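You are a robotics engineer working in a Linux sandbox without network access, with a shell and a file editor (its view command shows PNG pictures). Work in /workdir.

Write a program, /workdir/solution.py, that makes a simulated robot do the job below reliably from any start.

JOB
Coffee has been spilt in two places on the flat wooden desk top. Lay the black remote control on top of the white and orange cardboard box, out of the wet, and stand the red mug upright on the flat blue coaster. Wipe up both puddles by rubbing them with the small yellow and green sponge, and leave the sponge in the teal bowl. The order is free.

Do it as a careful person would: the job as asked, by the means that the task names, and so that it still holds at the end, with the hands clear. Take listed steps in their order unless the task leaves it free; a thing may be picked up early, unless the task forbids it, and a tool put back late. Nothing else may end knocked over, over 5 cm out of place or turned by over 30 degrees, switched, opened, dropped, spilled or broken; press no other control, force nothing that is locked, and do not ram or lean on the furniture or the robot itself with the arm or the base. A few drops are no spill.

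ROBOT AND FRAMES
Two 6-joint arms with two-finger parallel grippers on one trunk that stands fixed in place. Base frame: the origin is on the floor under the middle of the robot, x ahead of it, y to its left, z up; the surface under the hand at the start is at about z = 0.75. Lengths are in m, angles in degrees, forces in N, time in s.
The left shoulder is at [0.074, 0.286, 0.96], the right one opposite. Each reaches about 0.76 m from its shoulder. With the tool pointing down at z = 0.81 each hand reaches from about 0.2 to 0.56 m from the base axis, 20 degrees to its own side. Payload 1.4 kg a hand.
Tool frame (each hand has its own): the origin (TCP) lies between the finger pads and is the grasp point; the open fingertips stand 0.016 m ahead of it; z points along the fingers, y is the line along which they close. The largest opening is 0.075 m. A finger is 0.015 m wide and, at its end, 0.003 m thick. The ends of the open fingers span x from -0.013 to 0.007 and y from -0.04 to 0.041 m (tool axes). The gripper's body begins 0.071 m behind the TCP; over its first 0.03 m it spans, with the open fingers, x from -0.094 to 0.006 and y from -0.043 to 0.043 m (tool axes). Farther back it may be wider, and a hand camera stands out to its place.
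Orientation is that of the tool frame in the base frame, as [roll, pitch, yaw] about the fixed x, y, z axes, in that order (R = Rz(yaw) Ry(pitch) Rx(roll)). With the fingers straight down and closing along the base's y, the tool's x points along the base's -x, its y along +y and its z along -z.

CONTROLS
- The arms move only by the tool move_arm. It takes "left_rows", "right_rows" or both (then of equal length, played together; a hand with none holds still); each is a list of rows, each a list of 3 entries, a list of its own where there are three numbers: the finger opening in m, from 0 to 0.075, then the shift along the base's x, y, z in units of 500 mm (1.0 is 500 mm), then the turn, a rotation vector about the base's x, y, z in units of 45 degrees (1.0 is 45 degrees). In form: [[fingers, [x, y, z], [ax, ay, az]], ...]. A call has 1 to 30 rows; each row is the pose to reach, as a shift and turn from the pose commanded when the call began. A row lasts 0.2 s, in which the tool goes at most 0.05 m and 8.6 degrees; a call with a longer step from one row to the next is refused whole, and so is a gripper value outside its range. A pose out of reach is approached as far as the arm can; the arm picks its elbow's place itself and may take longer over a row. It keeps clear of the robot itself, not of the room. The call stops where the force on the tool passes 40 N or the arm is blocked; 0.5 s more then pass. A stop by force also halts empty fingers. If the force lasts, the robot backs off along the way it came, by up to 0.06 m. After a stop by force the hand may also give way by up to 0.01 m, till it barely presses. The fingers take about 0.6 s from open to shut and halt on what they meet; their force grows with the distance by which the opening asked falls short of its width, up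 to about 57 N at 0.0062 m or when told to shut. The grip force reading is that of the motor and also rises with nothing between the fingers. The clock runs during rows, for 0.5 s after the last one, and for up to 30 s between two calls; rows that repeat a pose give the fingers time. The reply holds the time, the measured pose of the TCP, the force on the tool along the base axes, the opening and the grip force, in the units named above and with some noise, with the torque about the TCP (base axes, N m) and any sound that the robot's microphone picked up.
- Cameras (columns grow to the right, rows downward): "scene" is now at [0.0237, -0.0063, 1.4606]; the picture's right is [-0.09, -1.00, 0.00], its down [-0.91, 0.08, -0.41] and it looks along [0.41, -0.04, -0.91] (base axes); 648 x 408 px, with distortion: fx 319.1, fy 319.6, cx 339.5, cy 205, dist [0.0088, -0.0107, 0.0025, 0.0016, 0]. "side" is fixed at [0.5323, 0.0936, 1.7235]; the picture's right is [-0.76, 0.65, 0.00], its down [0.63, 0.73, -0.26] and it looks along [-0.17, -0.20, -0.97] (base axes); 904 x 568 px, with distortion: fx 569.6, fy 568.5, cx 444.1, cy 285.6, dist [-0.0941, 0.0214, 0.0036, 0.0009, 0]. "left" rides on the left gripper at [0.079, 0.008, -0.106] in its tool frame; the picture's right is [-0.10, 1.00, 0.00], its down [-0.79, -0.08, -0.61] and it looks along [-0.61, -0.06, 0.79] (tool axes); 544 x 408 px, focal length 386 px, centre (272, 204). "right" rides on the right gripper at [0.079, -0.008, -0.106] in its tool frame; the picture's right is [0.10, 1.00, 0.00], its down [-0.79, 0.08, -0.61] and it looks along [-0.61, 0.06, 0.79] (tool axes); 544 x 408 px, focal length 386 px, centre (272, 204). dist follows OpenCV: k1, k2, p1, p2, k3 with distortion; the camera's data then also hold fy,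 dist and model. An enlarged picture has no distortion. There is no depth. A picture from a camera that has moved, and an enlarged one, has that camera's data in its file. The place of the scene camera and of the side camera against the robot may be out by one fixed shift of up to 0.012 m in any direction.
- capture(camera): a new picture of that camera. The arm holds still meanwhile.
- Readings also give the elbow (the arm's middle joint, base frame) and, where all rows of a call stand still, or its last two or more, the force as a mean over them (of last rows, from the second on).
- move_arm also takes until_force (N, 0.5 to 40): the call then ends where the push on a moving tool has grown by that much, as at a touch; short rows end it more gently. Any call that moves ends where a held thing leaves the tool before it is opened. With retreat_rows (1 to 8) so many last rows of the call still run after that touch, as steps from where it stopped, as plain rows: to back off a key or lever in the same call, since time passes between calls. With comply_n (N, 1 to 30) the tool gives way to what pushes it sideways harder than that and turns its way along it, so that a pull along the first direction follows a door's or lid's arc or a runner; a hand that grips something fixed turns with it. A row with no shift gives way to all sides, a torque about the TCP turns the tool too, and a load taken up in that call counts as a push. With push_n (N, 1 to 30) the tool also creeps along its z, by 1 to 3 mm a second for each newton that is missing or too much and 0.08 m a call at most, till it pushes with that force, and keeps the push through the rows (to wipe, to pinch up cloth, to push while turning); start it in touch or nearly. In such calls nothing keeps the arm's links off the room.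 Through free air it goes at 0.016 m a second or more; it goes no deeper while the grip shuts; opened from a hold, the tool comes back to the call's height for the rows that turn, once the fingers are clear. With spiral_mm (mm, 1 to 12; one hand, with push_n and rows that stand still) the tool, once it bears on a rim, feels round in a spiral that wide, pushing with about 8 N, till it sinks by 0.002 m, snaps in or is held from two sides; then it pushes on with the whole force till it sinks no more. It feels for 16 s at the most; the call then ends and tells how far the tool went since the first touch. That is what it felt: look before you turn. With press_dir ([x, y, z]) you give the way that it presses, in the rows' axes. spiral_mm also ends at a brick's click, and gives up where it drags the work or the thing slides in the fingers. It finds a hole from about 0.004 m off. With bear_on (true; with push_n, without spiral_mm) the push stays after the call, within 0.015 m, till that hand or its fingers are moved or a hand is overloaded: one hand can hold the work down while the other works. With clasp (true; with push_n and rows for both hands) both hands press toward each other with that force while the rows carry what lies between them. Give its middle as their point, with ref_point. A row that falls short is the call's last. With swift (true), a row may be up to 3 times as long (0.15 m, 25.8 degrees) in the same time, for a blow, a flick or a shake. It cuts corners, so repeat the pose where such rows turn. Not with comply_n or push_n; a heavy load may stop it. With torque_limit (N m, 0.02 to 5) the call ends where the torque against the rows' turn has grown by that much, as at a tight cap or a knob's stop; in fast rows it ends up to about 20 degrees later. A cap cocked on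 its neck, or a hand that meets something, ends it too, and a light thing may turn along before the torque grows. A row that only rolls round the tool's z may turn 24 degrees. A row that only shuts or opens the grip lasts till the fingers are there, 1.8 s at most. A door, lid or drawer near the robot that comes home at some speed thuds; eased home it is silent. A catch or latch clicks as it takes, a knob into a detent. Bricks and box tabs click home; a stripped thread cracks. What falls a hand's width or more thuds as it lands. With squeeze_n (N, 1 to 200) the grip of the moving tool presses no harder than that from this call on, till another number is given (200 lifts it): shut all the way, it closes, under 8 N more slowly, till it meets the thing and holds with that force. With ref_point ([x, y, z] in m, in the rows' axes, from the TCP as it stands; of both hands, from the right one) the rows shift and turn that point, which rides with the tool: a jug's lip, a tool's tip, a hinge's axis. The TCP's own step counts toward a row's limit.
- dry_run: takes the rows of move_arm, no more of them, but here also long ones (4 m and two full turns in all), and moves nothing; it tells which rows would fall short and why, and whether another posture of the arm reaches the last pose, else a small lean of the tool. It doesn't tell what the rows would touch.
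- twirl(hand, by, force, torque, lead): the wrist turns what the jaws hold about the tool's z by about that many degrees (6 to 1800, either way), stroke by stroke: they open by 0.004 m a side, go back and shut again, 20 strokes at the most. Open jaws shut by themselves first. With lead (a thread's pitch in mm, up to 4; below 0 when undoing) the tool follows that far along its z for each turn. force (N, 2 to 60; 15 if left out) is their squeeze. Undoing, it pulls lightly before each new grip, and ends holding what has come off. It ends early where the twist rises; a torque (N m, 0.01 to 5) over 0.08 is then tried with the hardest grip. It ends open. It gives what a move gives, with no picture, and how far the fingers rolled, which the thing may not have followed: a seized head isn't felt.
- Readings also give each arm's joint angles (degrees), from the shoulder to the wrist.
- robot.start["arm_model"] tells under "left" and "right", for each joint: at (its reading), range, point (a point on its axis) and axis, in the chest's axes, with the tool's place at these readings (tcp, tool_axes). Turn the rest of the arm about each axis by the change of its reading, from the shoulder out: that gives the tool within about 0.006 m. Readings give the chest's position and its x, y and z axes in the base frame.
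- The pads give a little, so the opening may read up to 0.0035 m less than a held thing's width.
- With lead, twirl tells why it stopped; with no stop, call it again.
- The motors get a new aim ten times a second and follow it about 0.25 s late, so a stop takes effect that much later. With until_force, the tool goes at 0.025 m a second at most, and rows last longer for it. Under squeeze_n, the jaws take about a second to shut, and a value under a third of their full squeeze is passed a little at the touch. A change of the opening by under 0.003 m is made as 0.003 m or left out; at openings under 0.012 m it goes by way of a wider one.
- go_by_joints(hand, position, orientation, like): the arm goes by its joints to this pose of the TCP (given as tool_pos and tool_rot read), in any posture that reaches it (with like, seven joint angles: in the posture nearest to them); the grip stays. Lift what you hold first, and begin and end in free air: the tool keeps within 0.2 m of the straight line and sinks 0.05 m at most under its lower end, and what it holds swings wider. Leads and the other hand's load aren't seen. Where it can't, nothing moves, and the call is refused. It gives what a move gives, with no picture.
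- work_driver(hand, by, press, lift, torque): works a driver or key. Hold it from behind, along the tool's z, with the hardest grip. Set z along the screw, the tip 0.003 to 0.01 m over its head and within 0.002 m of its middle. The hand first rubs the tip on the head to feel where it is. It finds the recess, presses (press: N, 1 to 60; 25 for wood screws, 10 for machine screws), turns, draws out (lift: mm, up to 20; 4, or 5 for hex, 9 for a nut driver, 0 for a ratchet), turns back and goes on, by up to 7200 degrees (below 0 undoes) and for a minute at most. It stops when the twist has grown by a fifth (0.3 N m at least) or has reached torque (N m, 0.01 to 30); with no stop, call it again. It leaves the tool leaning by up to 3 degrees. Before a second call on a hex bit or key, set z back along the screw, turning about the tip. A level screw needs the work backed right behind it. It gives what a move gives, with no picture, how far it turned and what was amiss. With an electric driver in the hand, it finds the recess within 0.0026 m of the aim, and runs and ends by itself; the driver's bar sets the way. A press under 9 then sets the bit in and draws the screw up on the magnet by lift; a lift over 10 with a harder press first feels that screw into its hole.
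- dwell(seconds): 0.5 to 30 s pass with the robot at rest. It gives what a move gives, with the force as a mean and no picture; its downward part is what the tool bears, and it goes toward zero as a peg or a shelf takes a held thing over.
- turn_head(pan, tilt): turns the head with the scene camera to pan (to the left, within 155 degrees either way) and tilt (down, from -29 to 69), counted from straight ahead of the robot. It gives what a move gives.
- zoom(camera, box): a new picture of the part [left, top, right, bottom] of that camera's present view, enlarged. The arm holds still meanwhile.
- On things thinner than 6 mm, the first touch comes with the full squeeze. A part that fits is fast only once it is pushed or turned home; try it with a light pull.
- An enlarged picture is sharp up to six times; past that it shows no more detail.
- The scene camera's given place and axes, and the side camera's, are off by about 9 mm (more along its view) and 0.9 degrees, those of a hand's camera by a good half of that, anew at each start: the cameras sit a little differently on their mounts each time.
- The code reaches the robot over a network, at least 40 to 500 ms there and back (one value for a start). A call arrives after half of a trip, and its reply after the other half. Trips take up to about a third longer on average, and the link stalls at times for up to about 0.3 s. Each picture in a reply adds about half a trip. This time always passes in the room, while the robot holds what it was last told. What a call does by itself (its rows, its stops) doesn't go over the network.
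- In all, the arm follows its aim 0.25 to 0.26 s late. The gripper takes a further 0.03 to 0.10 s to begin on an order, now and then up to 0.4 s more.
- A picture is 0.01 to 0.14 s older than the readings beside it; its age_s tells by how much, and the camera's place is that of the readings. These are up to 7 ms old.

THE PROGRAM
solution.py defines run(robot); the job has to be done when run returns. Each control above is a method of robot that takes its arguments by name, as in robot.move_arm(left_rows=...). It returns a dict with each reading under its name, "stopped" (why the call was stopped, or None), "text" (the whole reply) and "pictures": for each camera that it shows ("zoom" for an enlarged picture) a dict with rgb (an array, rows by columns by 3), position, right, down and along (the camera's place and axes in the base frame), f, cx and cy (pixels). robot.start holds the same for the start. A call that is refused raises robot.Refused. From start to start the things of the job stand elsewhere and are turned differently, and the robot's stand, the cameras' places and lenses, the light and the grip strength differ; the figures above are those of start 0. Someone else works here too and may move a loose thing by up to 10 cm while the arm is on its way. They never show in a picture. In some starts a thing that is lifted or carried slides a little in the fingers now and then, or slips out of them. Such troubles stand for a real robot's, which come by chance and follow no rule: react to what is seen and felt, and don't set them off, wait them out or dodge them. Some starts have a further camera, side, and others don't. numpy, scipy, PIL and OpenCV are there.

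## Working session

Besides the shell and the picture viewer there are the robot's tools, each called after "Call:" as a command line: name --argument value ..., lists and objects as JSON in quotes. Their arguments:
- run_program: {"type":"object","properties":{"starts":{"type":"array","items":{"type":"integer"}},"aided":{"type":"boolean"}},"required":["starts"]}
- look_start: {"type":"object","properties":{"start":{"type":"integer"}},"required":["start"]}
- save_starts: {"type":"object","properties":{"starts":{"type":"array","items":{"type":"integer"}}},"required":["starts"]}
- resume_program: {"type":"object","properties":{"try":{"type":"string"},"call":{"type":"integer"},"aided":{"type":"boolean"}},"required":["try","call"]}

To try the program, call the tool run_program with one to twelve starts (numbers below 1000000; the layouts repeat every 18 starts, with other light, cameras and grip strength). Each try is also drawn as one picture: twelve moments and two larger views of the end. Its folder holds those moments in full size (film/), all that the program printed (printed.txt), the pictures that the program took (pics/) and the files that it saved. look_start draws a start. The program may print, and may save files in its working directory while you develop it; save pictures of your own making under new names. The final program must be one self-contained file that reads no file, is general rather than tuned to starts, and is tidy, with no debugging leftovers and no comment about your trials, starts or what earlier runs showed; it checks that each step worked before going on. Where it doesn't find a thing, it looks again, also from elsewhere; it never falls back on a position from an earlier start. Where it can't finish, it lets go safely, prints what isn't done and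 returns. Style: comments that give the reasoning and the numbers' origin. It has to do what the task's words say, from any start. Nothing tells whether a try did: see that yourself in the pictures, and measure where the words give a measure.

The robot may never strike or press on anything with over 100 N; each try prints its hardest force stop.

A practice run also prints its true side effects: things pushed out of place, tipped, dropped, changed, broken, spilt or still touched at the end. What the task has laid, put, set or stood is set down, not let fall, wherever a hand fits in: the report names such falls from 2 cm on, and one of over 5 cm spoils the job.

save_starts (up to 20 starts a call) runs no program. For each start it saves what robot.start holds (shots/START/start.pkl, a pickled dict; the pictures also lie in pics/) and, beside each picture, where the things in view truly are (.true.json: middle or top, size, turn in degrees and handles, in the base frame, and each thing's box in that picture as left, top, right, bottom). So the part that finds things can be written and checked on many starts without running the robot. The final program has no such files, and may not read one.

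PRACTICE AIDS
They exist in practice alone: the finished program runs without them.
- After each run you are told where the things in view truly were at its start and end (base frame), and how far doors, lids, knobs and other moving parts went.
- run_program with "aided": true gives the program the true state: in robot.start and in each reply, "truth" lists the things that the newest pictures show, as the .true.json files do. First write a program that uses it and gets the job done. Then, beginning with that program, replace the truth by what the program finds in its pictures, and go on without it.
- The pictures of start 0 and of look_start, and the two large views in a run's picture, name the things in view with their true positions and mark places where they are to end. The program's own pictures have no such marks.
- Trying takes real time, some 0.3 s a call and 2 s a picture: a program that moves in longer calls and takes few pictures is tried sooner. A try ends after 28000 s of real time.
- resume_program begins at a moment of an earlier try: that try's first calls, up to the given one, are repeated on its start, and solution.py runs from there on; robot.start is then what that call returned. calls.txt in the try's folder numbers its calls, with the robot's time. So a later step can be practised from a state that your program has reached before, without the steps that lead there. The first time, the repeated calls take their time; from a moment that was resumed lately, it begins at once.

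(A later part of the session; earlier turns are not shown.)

View /workdir/runs/009_start19/film.png

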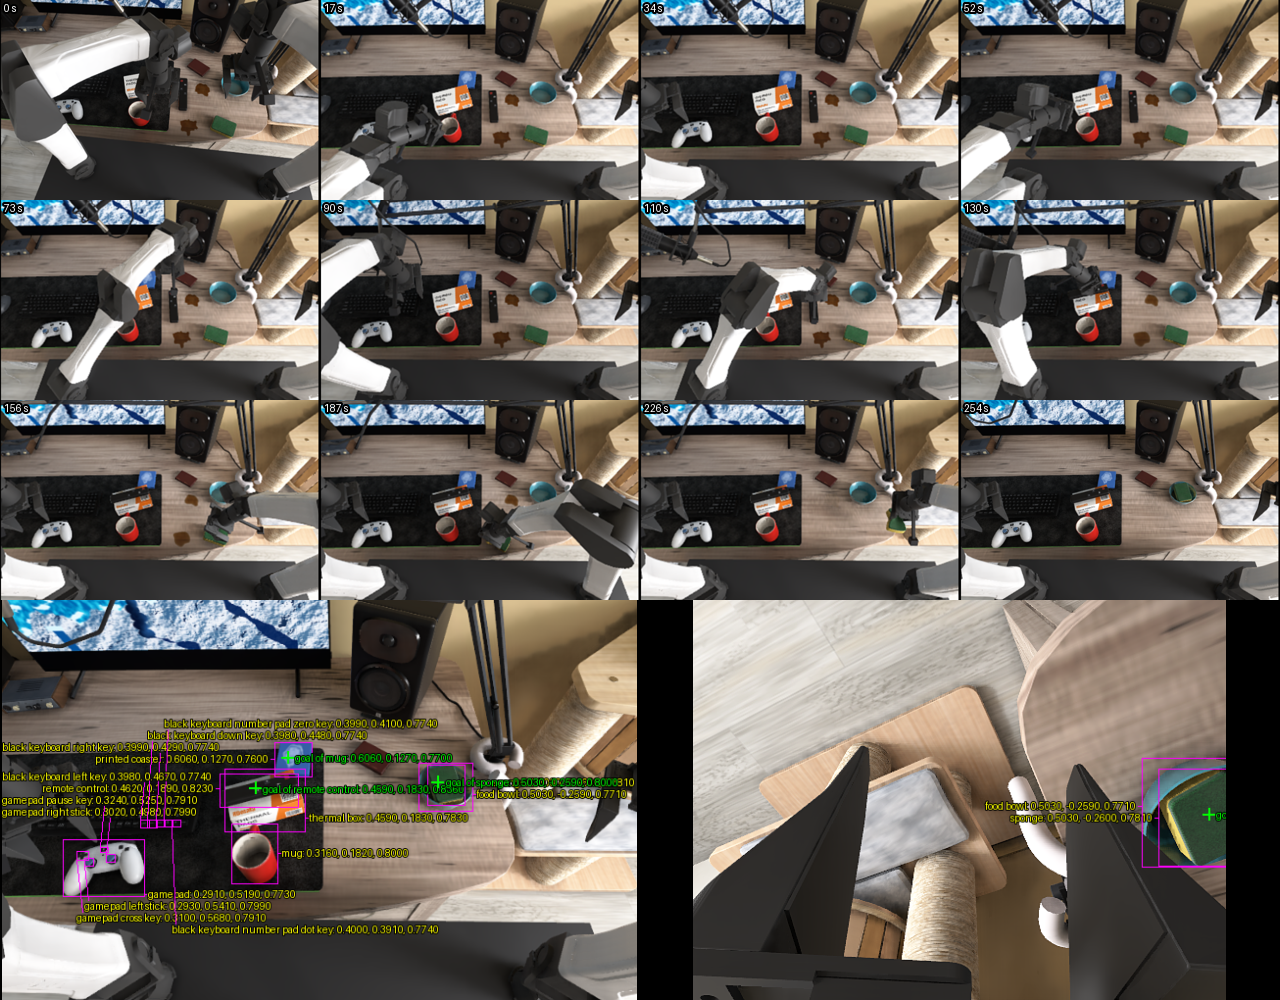

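```bash
cd /workdir; wc -l src/*.py; cat src/a_head.py src/b_vision.py
```

```text
   51 src/a_head.py
  376 src/b_vision.py
  339 src/c_arm.py
  128 src/d_desk.py
  130 src/e_plan.py
  300 src/f_job.py
 1324 total
"""Tidy the desk: mug onto the coaster, remote onto the box, wipe up, sponge into the bowl."""
import itertools
import re
from collections import Counter
from dataclasses import dataclass, replace

import cv2
import numpy as np
from scipy.ndimage import map_coordinates
from scipy.optimize import least_squares
from scipy.spatial.transform import Rotation

UP = np.array([0.0, 0.0, 1.0])
DESK_Z = 0.75                  # top of the desk
MAT_Z = 0.753                  # top of the black desk mat
WORK_X = (0.18, 0.82)          # the part of the desk where the things of the job are sought
WORK_Y = (-0.50, 0.45)
OPEN = 0.075                   # widest opening of the fingers


class Setback(Exception):
    """A step did not work out; the hand is put in order and the desk looked over again."""


def turn(vector):
    """Rotation matrix for a rotation vector in degrees."""
    return Rotation.from_rotvec(vector, degrees=True).as_matrix()


def turn_between(start, end):
    """Rotation vector (degrees, base axes) that takes one orientation to another."""
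    return Rotation.from_matrix(end @ start.T).as_rotvec(degrees=True)


def along(yaw):
    """Level unit vector that points to the given yaw."""
    return np.array([np.cos(np.radians(yaw)), np.sin(np.radians(yaw)), 0.0])


def bearing(vector):
    return np.degrees(np.arctan2(vector[1], vector[0]))


def wrap(angle, period=360.0):
    return (angle + period / 2) % period - period / 2


def level_gap(a, b):
    """Distance between two points as seen from above."""
    return float(np.hypot(a[0] - b[0], a[1] - b[1]))


# ------------------------------------------------------------------------------ the things

@dataclass(frozen=True)
class Shape:
    """An upright block with rounded corners, known by its colour. Sizes are measured, in m."""
    colour: str
    length: float
    width: float
    height: float
    corner: float
    bevel: float = 0.0         # how much is cut off its level edges

    @property
    def is_round(self):
        return self.corner >= self.length / 2

    def ring(self, z, inset=0.0):
        """The block's level section at height z, in its own axes."""
        radius = max(self.corner - inset, 0.0)
        a, b = self.length / 2 - inset - radius, self.width / 2 - inset - radius
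        steps = np.linspace(0, 90, 9 if self.is_round else 4)
        return np.array([(sx * a, sy * b, z) + radius * along(90 * quarter + step)
                         for quarter, (sx, sy) in enumerate([(1, 1), (-1, 1), (-1, -1), (1, -1)])
                         for step in steps])


MUG = Shape("red", 0.078, 0.078, 0.095, 0.039)
COASTER = Shape("blue", 0.110, 0.090, 0.014, 0.001, 0.001)
BOX = Shape("carton", 0.170, 0.095, 0.060, 0.001)
REMOTE = Shape("dark", 0.180, 0.040, 0.018, 0.007, 0.004)
BOWL = Shape("teal", 0.132, 0.132, 0.041, 0.066)
SPONGE = Shape("foam", 0.094, 0.064, 0.032, 0.006, 0.002)
SPONGE_ON_EDGE = Shape("foam", 0.094, 0.032, 0.064, 0.004, 0.002)
WALLET = Shape("leather", 0.105, 0.080, 0.014, 0.006, 0.002)
# Middle line of the mug's handle: (distance from the mug's axis, height).
HANDLE = np.array([(0.048, 0.081), (0.060, 0.081), (0.070, 0.070), (0.072, 0.055),
                   (0.066, 0.040), (0.050, 0.028)])
HANDLE_RADIUS = 0.008


@dataclass
class Thing:
    """A shape at a place. For the mug, yaw is the way its handle points."""
    shape: Shape
    foot: np.ndarray           # middle of its underside
    yaw: float = 0.0
    support: float = 0.0       # share of its outline that the picture bore out

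    @property
    def top(self):
        return self.foot[2] + self.shape.height

    def place(self, own):
        return own @ turn(self.yaw * UP).T + self.foot

    def own(self, points):
        return (points - self.foot) @ turn(self.yaw * UP)

    def shifted(self, shift):
        return replace(self, foot=self.foot + shift)

    def corners(self):
        s = self.shape
        return self.place(np.vstack([s.ring(0, s.bevel), s.ring(s.bevel),
                                     s.ring(s.height - s.bevel), s.ring(s.height, s.bevel)]))

    def handle(self):
        return self.place(np.c_[HANDLE[:, 0], np.zeros(len(HANDLE)), HANDLE[:, 1]])

    def balls(self):
        """Its surface as balls (x, y, z, r), close enough together to keep it off other things."""
        s = self.shape
        line = s.ring(0)
        ends = np.cumsum(np.linalg.norm(line - np.roll(line, 1, axis=0), axis=1))
        marks = np.arange(0, ends[-1], 0.015)
        ring = np.stack([np.interp(marks, ends, line[:, k], period=ends[-1]) for k in range(3)], axis=1)
        points = self.place(np.vstack([ring + z * UP for z in np.linspace(0, s.height, 3)]))
        balls = np.c_[points, np.zeros(len(points))]
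        return np.vstack([balls, np.c_[self.handle(), np.full(len(HANDLE), HANDLE_RADIUS)]]) if s is MUG else balls

    def covers(self, point, margin=0.0):
        """Whether a point lies over the thing, at least a margin within its outline."""
        s, own = self.shape, np.abs(self.own(point))
        if s.is_round:
            return np.hypot(own[0], own[1]) < s.corner - margin
        return own[0] < s.length / 2 - margin and own[1] < s.width / 2 - margin

    def handle_gap(self, points):
        return np.linalg.norm(points[:, None] - self.handle(), axis=2).min(axis=1) - HANDLE_RADIUS

    def gap(self, points):
        """Distance of each point from the thing; below zero inside it."""
        s, own = self.shape, self.own(points)
        flat = np.abs(own[..., :2]) - (s.length / 2 - s.corner, s.width / 2 - s.corner)
        side = (np.linalg.norm(np.maximum(flat, 0), axis=-1)
                + np.minimum(flat.max(axis=-1), 0) - s.corner)
        above = own[..., 2] - s.height
        gap = np.hypot(np.maximum(side, 0), np.maximum(above, 0)) + np.minimum(np.maximum(side, above), 0)
        return np.minimum(gap, self.handle_gap(points)) if s is MUG else gap

    def border(self, view):
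        """Closed line in space round the part of the thing that shows its colour."""
        if self.shape is BOWL:         # its outer wall mirrors the desk, so only the rim counts
            return self.place(BOWL.ring(BOWL.height))
        if self.shape is not MUG:
            corners = self.corners()
            hull = cv2.convexHull(view.project(corners).astype(np.float32), returnPoints=False)
            return corners[hull.ravel()]
        # The mug is white inside, so only the near half of its wall is red.
        radius = MUG.corner
        half = np.degrees(np.arccos(min(radius / max(level_gap(view.pos, self.foot), 1e-3), 0.9)))
        arc = np.array([along(bearing(view.pos - self.foot) + a) for a in np.linspace(-half, half, 19)])
        return self.foot + np.vstack([arc * (radius - 0.002) + 0.002 * UP,
                                      arc[-1] * radius + 0.012 * UP,
                                      arc[-1] * radius + (MUG.height - 0.002) * UP,
                                      arc[-2:0:-1] * (radius - 0.001) + MUG.height * UP,
                                      arc[0] * radius + (MUG.height - 0.002) * UP,
                                      arc[0] * radius + 0.012 * UP])


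# ------------------------------------------------------------------------------ seeing

class View:
    """A picture without distortion (a hand's, or an enlarged one) and where it was taken from."""

    def __init__(self, picture):
        self.rgb = picture["rgb"]
        self.size = np.array(self.rgb.shape[1::-1])
        self.f = picture["f"]
        self.centre = np.array([picture["cx"], picture["cy"]]) - 0.5    # counted in pixel middles
        self.pos = np.array(picture["position"], float)
        self.axes = Rotation.from_matrix(
            np.array([picture["right"], picture["down"], picture["along"]]).T).as_matrix()
        self.hidden = np.zeros(self.rgb.shape[:2], np.uint8)            # where something is in the way
        smooth = cv2.GaussianBlur(self.rgb.astype(np.float32) / 255, (0, 0), 0.8)
        self.hue, self.sat, self.val = cv2.split(cv2.cvtColor(smooth, cv2.COLOR_RGB2HSV))

    def project(self, points):
        own = (points - self.pos) @ self.axes
        return own[..., :2] / np.maximum(own[..., 2:], 0.01) * self.f + self.centre

    def on_level(self, pixels, z):
        """Where the pixels' rays meet the level plane at height z."""
        flat = (np.asarray(pixels, float) - self.centre) / self.f
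        rays = np.concatenate([flat, np.ones_like(flat[..., :1])], axis=-1) @ self.axes.T
        return self.pos + rays * (z - self.pos[2]) / np.minimum(rays[..., 2:], -1e-3)

    def scale(self, point):
        """Pixels per metre at a point."""
        return self.f / max((point - self.pos) @ self.axes[:, 2], 0.03)

    def cover(self, points, margin=0):
        """Mask of the pixels that the points' hull takes up, widened by a margin in pixels."""
        hull = cv2.convexHull(np.clip(self.project(points), -3000, 3000).round().astype(np.int32))
        mask = cv2.fillConvexPoly(np.zeros_like(self.hidden), hull, 1)
        return cv2.polylines(mask, [hull], True, 1, 2 * margin + 1)

    def hide(self, points, margin=3):
        self.hidden |= self.cover(points, margin)

    def sees(self, pixels):
        inside = np.all((pixels > 2) & (pixels < self.size - 3), axis=-1)
        return inside & (pick(self.hidden, pixels) == 0)

    def evidence(self, colour):
        """A map that is higher by about 1 on a thing of this colour than around it.

        The bounds lie well outside the spread of hue and saturation that light and
        cameras cause, and between the colours that are alike (mug and wallet, box and
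        coffee, bowl and coaster).
        """
        hue, sat, val = self.hue, self.sat, self.val
        if colour == "dark":           # the remote is at least three times darker than wood or box
            return -np.log(val + 0.06) / np.log(3.0)

        def tint(low, high, least_sat, least_val):
            return ((hue - low) % 360 < high - low) & (sat > least_sat) & (val > least_val)

        if colour == "deep red":
            mask = tint(-15, 11, 0.62, 0.12)
        elif colour == "red":          # toward its outline the glaze mirrors the room and pales
            mask = tint(-15, 11, 0.27, 0.12)
        elif colour == "key":
            mask = tint(-20, 12, 0.42, 0.15)
        elif colour == "blue":
            mask = tint(204, 240, 0.25, 0.30)
        elif colour == "teal":
            mask = tint(160, 203, 0.18, 0.10)
        elif colour == "foam":
            mask = tint(75, 165, 0.22, 0.08) | tint(40, 75, 0.35, 0.12)
        elif colour == "leather":
            mask = tint(-20, 15, 0.28, 0.06) & (sat < 0.66) & (val < 0.6)
        elif colour == "coffee":
            mask = tint(14, 39, 0.50, 0.06) & (val < 0.62)
        elif colour == "orange":
            mask = tint(14, 42, 0.50, 0.55)
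        else:                          # carton: orange or white
            mask = tint(14, 42, 0.50, 0.45) | ((sat < 0.14) & (val > 0.42))
        return mask.astype(np.float32)


def pick(image, pixels):
    """Values of an image at the nearest pixels."""
    u = np.clip(np.rint(pixels[..., 0]).astype(int), 0, image.shape[1] - 1)
    v = np.clip(np.rint(pixels[..., 1]).astype(int), 0, image.shape[0] - 1)
    return image[v, u]


def outline(view, thing, count=120):
    """Points evenly spread along a thing's border in the picture, and their outward normals."""
    line = thing.border(view)
    line = np.vstack([line, line[:1]])
    pixels = view.project(line)
    sides = np.diff(pixels, axis=0)
    length = np.linalg.norm(sides, axis=1) + 1e-9
    ends = np.cumsum(np.linalg.norm(np.diff(line, axis=0), axis=1) + 1e-9)
    marks = (np.arange(count) + 0.5) / count * ends[-1]
    index = np.searchsorted(ends, marks)
    points = np.stack([np.interp(marks, np.r_[0, ends], line[:, k]) for k in range(3)], axis=1)
    sense = np.sign(cv2.contourArea(pixels.astype(np.float32), oriented=True))
    normals = (sense * np.c_[sides[:, 1], -sides[:, 0]] / length[:, None])[index]
    if thing.shape is MUG:             # no edge shows where the handle, red as well, is in the way
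        handle = thing.handle()
        handle = handle[(handle - thing.foot) @ along(bearing(thing.foot - view.pos)) < MUG.corner]
        apart = np.linalg.norm(view.project(points)[:, None] - view.project(handle), axis=2)
        free = np.all(apart > 1.5 * HANDLE_RADIUS * view.scale(thing.foot), axis=1)
        return points[free], normals[free]
    return points, normals


def trace_edges(contrast, pixels, normals, reach):
    """Along each normal, the best step within reach: its place and its strength from 0 to 1."""
    offsets = np.arange(-reach, reach + 0.1, 0.5)
    spots = pixels + offsets[:, None, None] * normals
    steps = np.clip(contrast(spots, normals), 0, None)
    best = (steps * (1 - 0.3 * np.abs(offsets[:, None]) / reach)).argmax(axis=0)
    near = np.abs(offsets[:, None] - offsets[best]) <= 3
    weights = steps ** 2 * near + 1e-9
    shift = (weights * offsets[:, None]).sum(axis=0) / weights.sum(axis=0)
    return pixels + shift[:, None] * normals, np.minimum(steps[best, np.arange(len(best))], 1.0)


def sample(image, pixels):
    return map_coordinates(image, [pixels[..., 1], pixels[..., 0]], order=1, mode="nearest")


def softened(miss, limit):
    """Misses that count less and less beyond the limit, so that stray edges do no harm."""
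    return miss / np.sqrt(1 + (miss / limit) ** 2)


def search(view, guess, span, yaws, rise=0.0):
    """Slide, turn and raise the guess over a grid, and keep the place where its outline fits best."""
    evidence = view.evidence(guess.shape.colour)
    step = 0.004
    depth = max(step * view.scale(guess.foot), 2.0)
    evidence = cv2.GaussianBlur(evidence, (0, 0), depth / 2)
    shifts = np.array(list(itertools.product(*(np.arange(-far, far + step / 2, step) for far in (span, span, rise)))))
    best, best_score = guess, -np.inf
    for yaw in yaws:
        points, normals = outline(view, replace(guess, yaw=yaw), 60)
        pixels = view.project(points + shifts[:, None])
        steps = pick(evidence, pixels - depth * normals) - pick(evidence, pixels + depth * normals)
        score = (np.clip(steps, -1, 1) * view.sees(pixels)).mean(axis=1)
        if score.max() > best_score:
            best_score = score.max()
            best = replace(guess, foot=guess.foot + shifts[score.argmax()], yaw=yaw)
    return best


def refine(view, guess, slack=0.05, rise=0.0, lean=0.0, pivot=None):
    """Fit a thing's outline to the edges in the picture.

    slack and rise (m) say how unsure the guess's place and height are. A hand's camera
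    leans by some degrees more than it reads; with lean (degrees) and a pivot (the TCP) that
    is fitted too, so that the result is right relative to the fingers. Returns the thing
    and the lean as a rotation vector.
    """
    evidence = view.evidence(guess.shape.colour)
    spread = np.array([slack, slack, rise, 0.0 if guess.shape.is_round else 20.0, lean, lean])
    pivot = guess.foot if pivot is None else pivot

    def contrast(spots, normals):
        return sample(evidence, spots - 2 * normals) - sample(evidence, spots + 2 * normals)

    def posed(state):
        change = state * spread
        thing = replace(guess, foot=guess.foot + change[:3], yaw=guess.yaw + change[3])
        return thing, np.r_[change[4:], 0.0]

    def shown(points, tip):
        return view.project((points - pivot) @ turn(tip) + pivot)

    state = np.zeros(6)
    wide = max(0.007 * view.scale(guess.foot), 5.0)
    for reach in (wide, wide, wide * 0.6, 5.0, 4.0):
        thing, tip = posed(state)
        points, normals = outline(view, thing)
        own = thing.own(points)
        edges, strength = trace_edges(contrast, shown(points, tip), normals, reach)
        weight = strength * view.sees(edges) * (strength > 0.3)

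        def misses(state):
            thing, tip = posed(state)
            return ((shown(thing.place(own), tip) - edges) * normals).sum(axis=1)

        # Neighbouring edge points err together, so each counts as if it were 3 px uncertain.
        state = least_squares(
            lambda s: np.r_[weight * softened(misses(s), reach / 2) / 3, s], state).x
    thing, tip = posed(state)
    borne_out = (weight > 0) & (np.abs(misses(state)) < max(2.0, wide / 4))
    visible = view.sees(shown(thing.place(own), tip))
    thing.support = borne_out.sum() / max(visible.sum(), len(own) / 3)
    return thing, tip


def blobs(view, mask, z, least_area, most_area=1.0):
    """Patches of a mask over the work area, largest first, each as its points at height z."""
    mask = (mask > 0.5).astype(np.uint8) & (1 - view.hidden)
    mask = cv2.morphologyEx(mask, cv2.MORPH_OPEN, np.ones((3, 3), np.uint8))
    count, labels, stats, middles = cv2.connectedComponentsWithStats(mask)
    found = []
    for k in np.argsort(-stats[1:, cv2.CC_STAT_AREA]) + 1:
        middle = view.on_level(middles[k], z)
        area = stats[k, cv2.CC_STAT_AREA] / view.scale(middle) ** 2
        if (least_area <= area <= most_area and WORK_X[0] < middle[0] < WORK_X[1]
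                and WORK_Y[0] < middle[1] < WORK_Y[1]):
            found.append(view.on_level(np.argwhere(labels == k)[:, ::-1], z))
    return found


def seek(view, guess, span, twist=90.0):
    """The best fit within a span (m) and a twist (degrees) of the guess."""
    steps = 0 if guess.shape.is_round else int(twist / 7.5)
    return refine(view, search(view, guess, span, guess.yaw + 7.5 * np.arange(-steps, steps + 1)))[0]


def find(view, shape, z):
    """The best fit of a shape that stands at height z, sought round the patches of its colour."""
    level = z + shape.height / 2
    if shape is REMOTE:     # by its red key, or as a dark patch of its size, keys down
        seeds = [(patch, 0.08) for patch in blobs(view, view.evidence("key"), level, 3e-5, 3e-4)[:4]]
        seeds += [(patch, 0.03) for patch in blobs(view, view.val < 0.25, level, 4e-3, 1.1e-2)[:2]]
    elif shape is BOX:      # white is everywhere, so by its orange end
        seeds = [(patch, 0.07) for patch in blobs(view, view.evidence("orange"), level, 5e-4)[:3]]
    else:
        colour = "deep red" if shape is MUG else shape.colour
        seeds = [(patch, 0.04) for patch in blobs(view, view.evidence(colour), level, 3e-4)[:3]]
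    fits = [seek(view, Thing(shape, np.r_[patch.mean(axis=0)[:2], z]), span) for patch, span in seeds]
    return max(fits, key=lambda thing: thing.support, default=Thing(shape, np.zeros(3)))


def in_line(view, thing, z):
    """The thing as standing at another height along the same line of sight."""
    half = thing.shape.height / 2
    return replace(thing, foot=view.on_level(view.project(thing.foot + half * UP), z + half) - half * UP)


def at_level(view, thing, z):
    """The thing fitted anew as standing at another height."""
    return seek(view, in_line(view, thing, z), 0.012, 0.0)


def find_handle(view, mug):
    """Turn the mug to where most of its handle falls on red outside of its body."""
    red = cv2.GaussianBlur(view.evidence("red"), (0, 0), 1.5)
    body = view.cover(mug.corners(), 2)
    yaws = np.arange(-180.0, 180.0, 4.0)
    scores = []
    for yaw in yaws:
        pixels = view.project(replace(mug, yaw=yaw).handle())
        scores.append(((pick(red, pixels) - 0.3) * (pick(body, pixels) == 0)).sum())
    scores = np.convolve(np.tile(scores, 3), np.ones(3), "same")[len(yaws):2 * len(yaws)]
    return replace(mug, yaw=float(yaws[scores.argmax()]))
```

```bash
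cd /workdir; cat src/c_arm.py src/d_desk.py
```

```text
# ------------------------------------------------------------------------------ the arms

@dataclass(frozen=True)
class Pose:
    """A place of the TCP. The fingers point down, leaning forward by tilt toward heading."""
    pos: np.ndarray
    heading: float
    tilt: float

    @property
    def axes(self):
        return turn(self.heading * UP) @ turn([0, -self.tilt, 0]) @ np.diag([-1.0, 1.0, -1.0])

    def shifted(self, shift):
        return replace(self, pos=self.pos + shift)

    def at_height(self, z):
        return replace(self, pos=np.r_[self.pos[:2], z])


@dataclass(frozen=True)
class Hold:
    """How a thing sits in the fingers."""
    name: str
    shape: Shape
    foot: np.ndarray           # from the TCP: ahead along the heading, to the left, up
    yaw: float                 # from the heading
    tilt: float
    opening: float             # of the fingers before taking it and after letting go
    aside: float = 0.0         # how far to the left of the grip the open fingers come down

    def thing_at(self, pose):
        return Thing(self.shape, pose.pos + turn(pose.heading * UP) @ self.foot, pose.heading + self.yaw)

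    def pose_for(self, foot, heading):
        return Pose(foot - turn(heading * UP) @ self.foot, heading, self.tilt)


# A finger, measured in the hands' own pictures: at each z of the tool, the x of its
# slanted edge and its thickness. Its straight edge lies at x = 0.006.
FINGER_Z = np.array([0.016, 0.008, 0.0, -0.010, -0.020, -0.030, -0.040, -0.055])
FINGER_X = np.array([-0.0046, -0.0126, -0.0193, -0.0257, -0.0322, -0.0385, -0.047, -0.066])
FINGER_THICK = np.array([0.0027, 0.0033, 0.0042, 0.0055, 0.0087, 0.013, 0.017, 0.021])
TIP_DROP = 0.016               # the fingertips lie this far below the TCP, at any tilt used here
WRIST_LINK = 0.074
LEAST_BEND = 22.0              # with a straighter elbow, neither place nor force is read truly


def finger(side, width):
    """Corner points of one finger in the tool's axes."""
    return np.array([(x, side * (width / 2 + out), z)
                     for z, slant, thick in zip(FINGER_Z, FINGER_X, FINGER_THICK)
                     for x in (0.006, slant) for out in (0.0, thick)])


def finger_edges(width):
    """The lines along which a hand's camera sees the fingers end, in the tool's axes."""
    lines = []
    for side in (-1, 1):
        z = np.linspace(0.014, -0.022, 20)
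        lines.append(np.c_[np.interp(-z, -FINGER_Z, FINGER_X), np.full(20, side * width / 2), z])
        z = np.linspace(0.015, -0.038, 24)
        lines.append(np.c_[np.interp(-z, [-0.016, 0.0], [0.004, 0.006]),
                           side * (width / 2 + np.interp(-z, -FINGER_Z, FINGER_THICK)), z])
        lines.append(np.array([(0.003, side * (width / 2 + out), 0.016) for out in (0.0008, 0.002)]))
    return lines


class Arm:
    """One arm: its reach, its soft joints and its hand's camera."""

    def __init__(self, robot, side):
        self.robot, self.side = robot, side
        self.outward = 1.0 if side == "left" else -1.0
        model = robot.start["arm_model"][side]
        joints = np.array(model["point"]) + robot.start["chest position"]
        self.base, shoulder, _, elbow, wrist = joints[:5]
        self.shoulder_z, self.shoulder_out = shoulder[2], level_gap(shoulder, self.base)
        self.upper, self.fore = np.linalg.norm(elbow - shoulder), np.linalg.norm(wrist - elbow)
        self.read(robot.start)
        # Rows count from the pose last commanded, so that pose is kept as the aim. The trim
        # is how far the aim has to lie off the wanted pose to make up for sag and friction.
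        self.aim_pos, self.aim_axes = self.pos, self.axes
        self.pose = Pose(self.pos, bearing(-self.axes[:, 0]), 0.0)
        self.trim_pos, self.trim_turn = np.zeros(3), np.zeros(3)
        self.opening = self.width
        self.mount = np.zeros(6)       # error of the camera's mount: shift (m) and turn (degrees)
        self.offset = np.zeros(3)      # where this hand finds things, less where the head sees them
        self.load = None               # the Hold of what it has taken up
        self.taken_from = None

    def read(self, reply):
        self.pos = np.array(reply[self.side + "_tool_pos"], float)
        self.axes = Rotation.from_euler("xyz", reply[self.side + "_tool_rot"], degrees=True).as_matrix()
        self.width = reply[self.side + "_width"]
        self.squeeze = reply[self.side + "_gripper_force"]
        self.elbow = np.array(reply[self.side + "_elbow"], float)

    # -- reach and room

    def wrist(self, pos, axes):
        """The wrist's pitch joint, the way from it toward the hand, and the way the arm points."""
        # From the arm model: the last two axes cross here, WRIST_LINK beyond the pitch joint.
        centre = pos + axes @ (-0.044, 0.0, -0.166)
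        out = along(bearing(centre - self.base))
        link = out * (axes[:, 2] @ out) + UP * axes[2, 2]
        link /= np.linalg.norm(link)
        return centre - WRIST_LINK * link, link, out

    def drawn_in(self, pos, axes):
        """The place, drawn toward the shoulder if need be so that the elbow stays bent."""
        wrist, _, out = self.wrist(pos, axes)
        longest_squared = (self.upper ** 2 + self.fore ** 2
                           + 2 * self.upper * self.fore * np.cos(np.radians(LEAST_BEND)))
        farthest = self.shoulder_out + np.sqrt(longest_squared - (wrist[2] - self.shoulder_z) ** 2)
        return pos - out * max((wrist - self.base) @ out - farthest, 0.0)

    def posture(self, pose):
        """The margin (degrees) to the nearest end of a joint, and balls (x, y, z, r) round the wrist."""
        axes = pose.axes
        wrist, link, out = self.wrist(pose.pos, axes)
        centre, across = wrist + WRIST_LINK * link, np.cross(UP, out)
        ahead, high = (wrist - self.base) @ out - self.shoulder_out, wrist[2] - self.shoulder_z
        cosine = (ahead ** 2 + high ** 2 - self.upper ** 2 - self.fore ** 2) / (2 * self.upper * self.fore)
        bend = np.arccos(np.clip(cosine, -1, 1))
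        lift = np.arctan2(ahead, high) - np.arctan2(self.fore * np.sin(bend),
                                                    self.upper + self.fore * np.cos(bend))
        elbow = np.degrees(bend) + 13.75                   # the elbow reads 13.75 when straight
        pitch = 180 - np.degrees(np.arctan2(link @ out, -link[2]) + lift) - elbow
        front = np.cross(link, across)
        roll = np.degrees(np.arctan2(axes[:, 1] @ front, axes[:, 1] @ np.cross(front, axes[:, 2])))
        sway = np.degrees(np.arcsin(axes[:, 2] @ across))
        # Near full stretch a degree of the elbow is worth under a millimetre of reach, so it counts half.
        margin = min((np.degrees(bend) - LEAST_BEND) / 2, 175 - elbow, 88 - abs(pitch), 88 - abs(sway),
                     118 - abs(roll), 88 + np.degrees(lift), (level_gap(centre, self.base) - 0.10) * 500)
        balls = np.array([np.r_[centre, 0.035], np.r_[centre + 0.055 * front, 0.037], np.r_[wrist, 0.045]])
        return margin, balls

    def body(self, pose, width):
        """The hand and wrist at a pose as balls (x, y, z, r): (fingers, all the rest)."""
        fingers = np.vstack([finger(-1, width), finger(1, width)])
        rest = np.array([(x, y, -0.076, 0.005) for x in (0.006, -0.094) for y in (-0.043, 0.043)]
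                        + [(x, 0.008 * self.outward, -0.117, r)
                           for x, r in ((0.0, 0.01), (0.03, 0.008), (0.055, 0.008), (0.081, 0.017))])
        axes = pose.axes
        rest[:, :3] = rest[:, :3] @ axes.T + pose.pos
        return (np.c_[fingers @ axes.T + pose.pos, np.zeros(len(fingers))],
                np.vstack([rest, self.posture(pose)[1]]))

    def hide_in(self, view):
        """Mark the arm where it stands in the way of the head's camera."""
        fingers, rest = self.body(self.pose, self.width)
        cube = np.array(list(itertools.product((-0.85, 0.85), repeat=3)))
        elbow = np.r_[self.elbow, 0.055]
        shoulder = np.r_[self.base[:2], self.shoulder_z, 0.06]
        for part in (fingers[:32], fingers[32:], rest[:-1], [rest[-2], rest[-1]],
                     [rest[-1], elbow], [elbow, shoulder]):
            view.hide(np.vstack([ball[:3] + (ball[3] + 0.008) * cube for ball in part]) - self.offset, 0)

    def facing(self, pos, heading):
        """The heading, counted so that it lies within half a turn of the arm's own direction."""
        own = bearing(pos - self.base)
        return own + wrap(heading - own)

    def between(self, start, end, share):
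        """A pose on the way. It swings round the shoulder, and so stays within reach."""
        swing = [bearing(p.pos - self.base) for p in (start, end)]
        radius = [level_gap(p.pos, self.base) for p in (start, end)]

        def mix(pair):
            return pair[0] + share * (pair[1] - pair[0])

        pos = self.base + mix(radius) * along(mix(swing))
        return Pose(np.r_[pos[:2], mix([start.pos[2], end.pos[2]])],
                    mix([start.heading, end.heading]), mix([start.tilt, end.tilt]))

    # -- moving

    def play(self, poses):
        """Command poses, one a row, with the trim added."""
        trim = turn(self.trim_turn)
        aims = [(self.drawn_in(pose.pos + self.trim_pos, trim @ pose.axes), trim @ pose.axes) for pose in poses]
        for _ in range(60):
            # Short calls keep every row's turn well below half a turn, where it would be ambiguous.
            aims = self.within_limits(aims)
            aims = aims[self.send(aims[:20]):]
            if not aims:
                self.pose = poses[-1]
                return
        self.halt("it is stopped again and again")

    def within_limits(self, aims):
        """The same way, with rows put in where a step is over the robot's 0.05 m or 8.6 degrees."""
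        rows, last = [], (self.aim_pos, self.aim_axes)
        for pos, axes in aims:
            twist = turn_between(last[1], axes)
            parts = int(max(np.linalg.norm(pos - last[0]) / 0.048, np.linalg.norm(twist) / 8.2)) + 1
            rows += [(last[0] + (pos - last[0]) * k / parts, turn(twist * k / parts) @ last[1])
                     for k in range(1, parts + 1)]
            last = pos, axes
        return rows

    def send(self, aims):
        """One call of the robot. Returns how many of the rows are done."""
        rows = [[float(self.opening), ((pos - self.aim_pos) / 0.5).tolist(),
                 (turn_between(self.aim_axes, axes) / 45).tolist()] for pos, axes in aims]
        try:
            reply = self.robot.move_arm(**{self.side + "_rows": rows})
        except self.robot.Refused as refusal:
            self.halt(refusal)
        self.read(reply)
        if not reply["stopped"]:
            self.aim_pos, self.aim_axes = aims[-1]
            return len(aims)
        # After a stop the robot takes the place that the tool got to as its command.
        self.aim_pos, self.aim_axes = self.pos, self.axes
        row = re.search(r"row (\d+)", reply["stopped"])
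        # A soft thing that gives in the grip can pass for lost; the grip itself knows better.
        if row and "left the tool" in reply["stopped"] and (self.holds() or self.opening > self.width + 0.003):
            return int(row.group(1)) - 1
        self.halt(reply["stopped"])

    def halt(self, reason):
        self.pose = Pose(self.pos, self.facing(self.pos, bearing(self.axes[:, 1]) - 90),
                         np.degrees(np.arccos(np.clip(-self.axes[2, 2], -1, 1))))
        self.drop_trim()
        raise Setback(f"the {self.side} arm was stopped: {reason}")

    def carried(self):
        """The held thing, where the readings put it."""
        return self.load.thing_at(replace(self.pose, pos=self.pos))

    def holds(self):
        """Whether the fingers press on something: empty, they shut fully or read next to no force."""
        return self.width > 0.003 and self.squeeze > 2.0

    def move(self, end, pace=0.03):
        """Go to a pose by about pace metres a row."""
        turning = np.linalg.norm([end.heading - self.pose.heading, end.tilt - self.pose.tilt])
        rows = int(max(np.linalg.norm(end.pos - self.pose.pos) / pace, turning / min(pace * 300, 7.0))) + 1
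        self.play([self.between(self.pose, end, k / rows) for k in range(1, rows + 1)])

    def make_up(self):
        """The soft joints stop short of the aim, most of all under a load; add what is missing to the trim."""
        self.trim_pos = self.trim_pos + self.pose.pos - self.pos
        self.trim_turn = self.trim_turn + turn_between(self.axes, self.pose.axes)
        self.play([self.pose])

    def sink(self, floor, give, step):
        """Go straight down to a height, or until something bears the hand. Returns whether it does.

        All joints keep turning the same way, so their friction drags the hand by the same
        amount at each step; making up for it keeps the hand on its line within a millimetre.
        The force reading is mostly that friction, but the arm is a spring of about 0.45 N/mm:
        a lag behind the aim that has grown by give (m) tells of a touch.
        """
        top = self.aim_pos[2]
        free = 0.010                   # friction alone never holds the hand up by more
        while self.pos[2] > floor + 0.001:
            self.trim_pos = self.trim_pos + np.clip(self.pose.pos - self.pos, -0.008, 0.008) * (1, 1, 0)
            self.play([self.pose.shifted(-np.clip(self.pos[2] - floor, 0.002, step) * UP)])
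            lag = self.pos - self.aim_pos
            if top - self.aim_pos[2] > 0.012:      # by now the friction has built up
                free = min(free, lag[2])
            if lag[2] > free + give or np.linalg.norm(lag[:2]) > 0.024:
                return True
        return False

    def relax(self, press):
        """Aim at the very place where the hand is, so that it doesn't spring when it lets go."""
        self.drop_trim()
        self.play([replace(self.pose, pos=self.pos - press * UP)])

    def drop_trim(self):
        self.trim_pos, self.trim_turn = np.zeros(3), np.zeros(3)

    def set_opening(self, opening):
        self.opening = opening
        self.play([self.pose] * 2)

    # -- the hand's camera

    def take(self):
        return View(self.robot.capture(camera=self.side)["pictures"][self.side])

    def look(self, lean=(0.0, 0.0, 0.0)):
        """A picture from the hand, with the fingers marked and its mount and lean put right."""
        view = self.take()
        view.pos = view.pos + view.axes @ self.mount[:3]
        view.axes = view.axes @ turn(self.mount[3:])
        for side in (-1, 1):
            points = finger(side, self.width) @ self.axes.T + self.pos
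            view.hide(points[:20], 5)
            view.hide(points[16:], 5)
        view.pos, view.axes = self.pos + turn(lean) @ (view.pos - self.pos), turn(lean) @ view.axes
        return view

    def calibrate(self, shots):
        """Find how the camera sits on its mount, from where the open fingers show in its pictures.

        A shot is (view, TCP, tool axes). The fingers stay put while the background changes,
        so the mean of the pictures' edges shows them alone.
        """
        view, pos, axes = shots[0]
        lines = [(line @ axes.T + pos - view.pos) @ view.axes for line in finger_edges(OPEN)]
        logs = [cv2.GaussianBlur(np.log(shot[0].rgb.astype(np.float32) + 12), (0, 0), 1.0) for shot in shots]

        def shown(points, shift):
            moved = points - shift
            return moved[..., :2] / moved[..., 2:] * view.f + view.centre

        def contrast(spots, normals):
            steps = [np.linalg.norm(pick(log, spots + 1.5 * normals) - pick(log, spots - 1.5 * normals), axis=-1)
                     for log in logs]
            return np.mean(np.tanh(np.array(steps) / 0.5), axis=0)

        tangents = np.vstack([np.gradient(shown(line, 0.0), axis=0) for line in lines])
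        normals = tangents[:, ::-1] * (1, -1) / np.linalg.norm(tangents, axis=1, keepdims=True)
        points = np.vstack(lines)
        # The mount is out by about 3 mm across the view and 6 mm along it: search four times as far.
        across = np.arange(-0.012, 0.0121, 0.0008)
        best, best_score = np.zeros(3), -1.0
        for depth in np.arange(-0.026, 0.0261, 0.0015):
            shifts = np.array([(x, y, depth) for x in across for y in across])
            score = contrast(shown(points, shifts[:, None]), normals).mean(axis=1)
            if score.max() > best_score:
                best, best_score = shifts[score.argmax()], score.max()
        edges, strength = trace_edges(contrast, shown(points, best), normals, 3.0)
        spread = np.array([0.004, 0.004, 0.008, 0.3, 0.3, 0.3])

        def misses(state):
            mount = state * spread
            miss = ((shown((points - mount[:3]) @ turn(mount[3:]), 0.0) - edges) * normals).sum(axis=1)
            return np.r_[strength * softened(miss, 1.5), state]

        self.mount = least_squares(misses, np.r_[best, 0, 0, 0] / spread).x * spread
        return best_score



# ------------------------------------------------------------------------------ the desk

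SURE = 0.4                     # a thing counts as found where this much of its outline is borne out
NAMES = {"mug", "coaster", "remote", "box", "sponge", "bowl", "wallet"}


class Desk:
    """The things and the coffee, as the head's camera sees them."""

    def __init__(self, robot, arms):
        self.robot, self.arms = robot, arms
        self.nearer = 0.0      # how much nearer to the desk the camera is than it reads
        self.things = {}
        self.puddles = []      # each as points on the desk, as it was before any wiping
        self.face(0.0)

    def face(self, pan):
        self.robot.turn_head(pan=pan, tilt=58.0)
        self.whole = View(self.robot.capture(camera="scene")["pictures"]["scene"])

    def picture(self, middle, reach):
        """An enlarged picture of what lies within reach (m) of a point, with the arms marked."""
        half = reach * self.whole.scale(middle) * self.whole.size / self.whole.size[1]
        half = np.minimum(half, self.whole.size / 2)
        centre = np.clip(self.whole.project(middle), half, self.whole.size - half)
        box = [int(round(edge)) for edge in np.r_[centre - half, centre + half]]
        view = View(self.robot.zoom(camera="scene", box=box)["pictures"]["zoom"])
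        view.pos = view.pos + self.nearer * self.whole.axes[:, 2]
        for arm in self.arms:
            arm.hide_in(view)
        return view

    def overview(self):
        return self.picture(np.array([0.46, -0.02, DESK_Z]), 0.29)

    def calibrate(self):
        """The camera's distance is out by up to 2 cm, which the size of box and bowl shows."""
        view = self.overview()
        misses = []
        for shape, z in ((BOX, MAT_Z), (BOWL, DESK_Z)):
            thing = find(view, shape, z)
            if thing.support > SURE:
                sized = refine(view, thing, rise=0.02)[0]
                misses.append((sized.foot[2] - z) / -self.whole.axes[2, 2])
        self.nearer = float(np.clip(np.mean(misses), -0.03, 0.03)) if misses else 0.0

    def sight(self, view, names):
        """Those of the named things that a picture shows, by name."""
        found = {}

        def note(name, *fits):
            best = max(fits, key=lambda thing: thing.support)
            if name in names and best.support > SURE:
                found[name] = best
            return found.get(name, self.things.get(name))

        note("bowl", find(view, BOWL, DESK_Z))
        note("wallet", find(view, WALLET, DESK_Z))
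        box = note("box", find(view, BOX, MAT_Z))
        for name, shapes in (("remote", [REMOTE]), ("sponge", [SPONGE, SPONGE_ON_EDGE])):
            # These are so low that what shows in line with the box's top must lie on it.
            fits = [find(view, shape, DESK_Z) for shape in shapes]
            note(name, *(at_level(view, fit, box.top) if box and box.covers(in_line(view, fit, box.top).foot)
                         else fit for fit in fits))
        mug = find(view, MUG, MAT_Z)
        if mug.support > SURE:
            fits = [refine(view, find_handle(view, mug))[0]]
            if box and box.covers(in_line(view, mug, box.top).foot):       # on the box, or behind it
                fits.append(at_level(view, fits[0], box.top))
            mug = max(fits, key=lambda fit: fit.support)
            view.hide(mug.corners())
        if box:
            view.hide(box.corners())
        coaster = note("coaster", find(view, COASTER, MAT_Z))
        if coaster and mug.foot[2] < coaster.top and coaster.covers(in_line(view, mug, coaster.top).foot):
            mug = in_line(view, mug, coaster.top)
        note("mug", mug)
        return found

    def survey(self, view=None, names=NAMES):
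        """Look the desk over. What doesn't show keeps its last place; returns the names of what does."""
        held = {arm.load.name for arm in self.arms if arm.load}
        found = self.sight(view or self.overview(), names - held)
        self.things.update(found)
        return set(found)

    def has_moved(self, name):
        """Whether a new picture shows a thing gone from its place. While hidden it is taken to stay."""
        was = self.things[name]
        view = self.picture(was.foot, 0.14)
        for arm in self.arms:
            if arm.load:
                view.hide(arm.carried().shifted(-arm.offset).balls()[:, :3], 15)
        if name == "coaster":
            for other in {"box", "mug"} & set(self.things):
                view.hide(self.things[other].corners())
        if view.sees(view.project(outline(view, was)[0])).mean() < 0.3:
            return False
        fit = refine(view, was)[0]
        return fit.support < 0.3 or level_gap(fit.foot, was.foot) > 0.008

    def bare(self, view):
        """The picture with all things marked, so that only the open desk is left."""
        for thing in self.things.values():
            view.hide(thing.balls()[:, :3], 4)
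        return view

    def find_puddles(self):
        """The two patches of coffee colour that have pale wood all round them."""
        view = self.bare(self.overview())
        rated = []
        for patch in blobs(view, view.evidence("coffee"), DESK_Z, 4e-4, 0.015):
            ring = view.project(patch.mean(axis=0) + (np.ptp(patch, axis=0).max() / 2 + 0.012)
                                * np.array([along(yaw) for yaw in range(0, 360, 10)]))
            wood = view.sees(ring) & (pick(view.sat, ring) < 0.4) & (pick(view.val, ring) > 0.3)
            if wood.mean() > 0.5:
                rated.append((wood.mean() * len(patch), patch))
        self.puddles = [patch for _, patch in sorted(rated, key=lambda entry: -entry[0])[:2]]

    def still_wet(self, puddle):
        """The points round a puddle's place that show coffee, down to a thin film."""
        middle = puddle.mean(axis=0)
        view = self.bare(self.picture(middle, 0.09))
        near = view.cover(puddle, int(0.03 * view.scale(middle))) > 0
        patches = blobs(view, view.evidence("coffee") * near, DESK_Z, 8e-6)
        return np.vstack(patches + [np.zeros((0, 3))])
```

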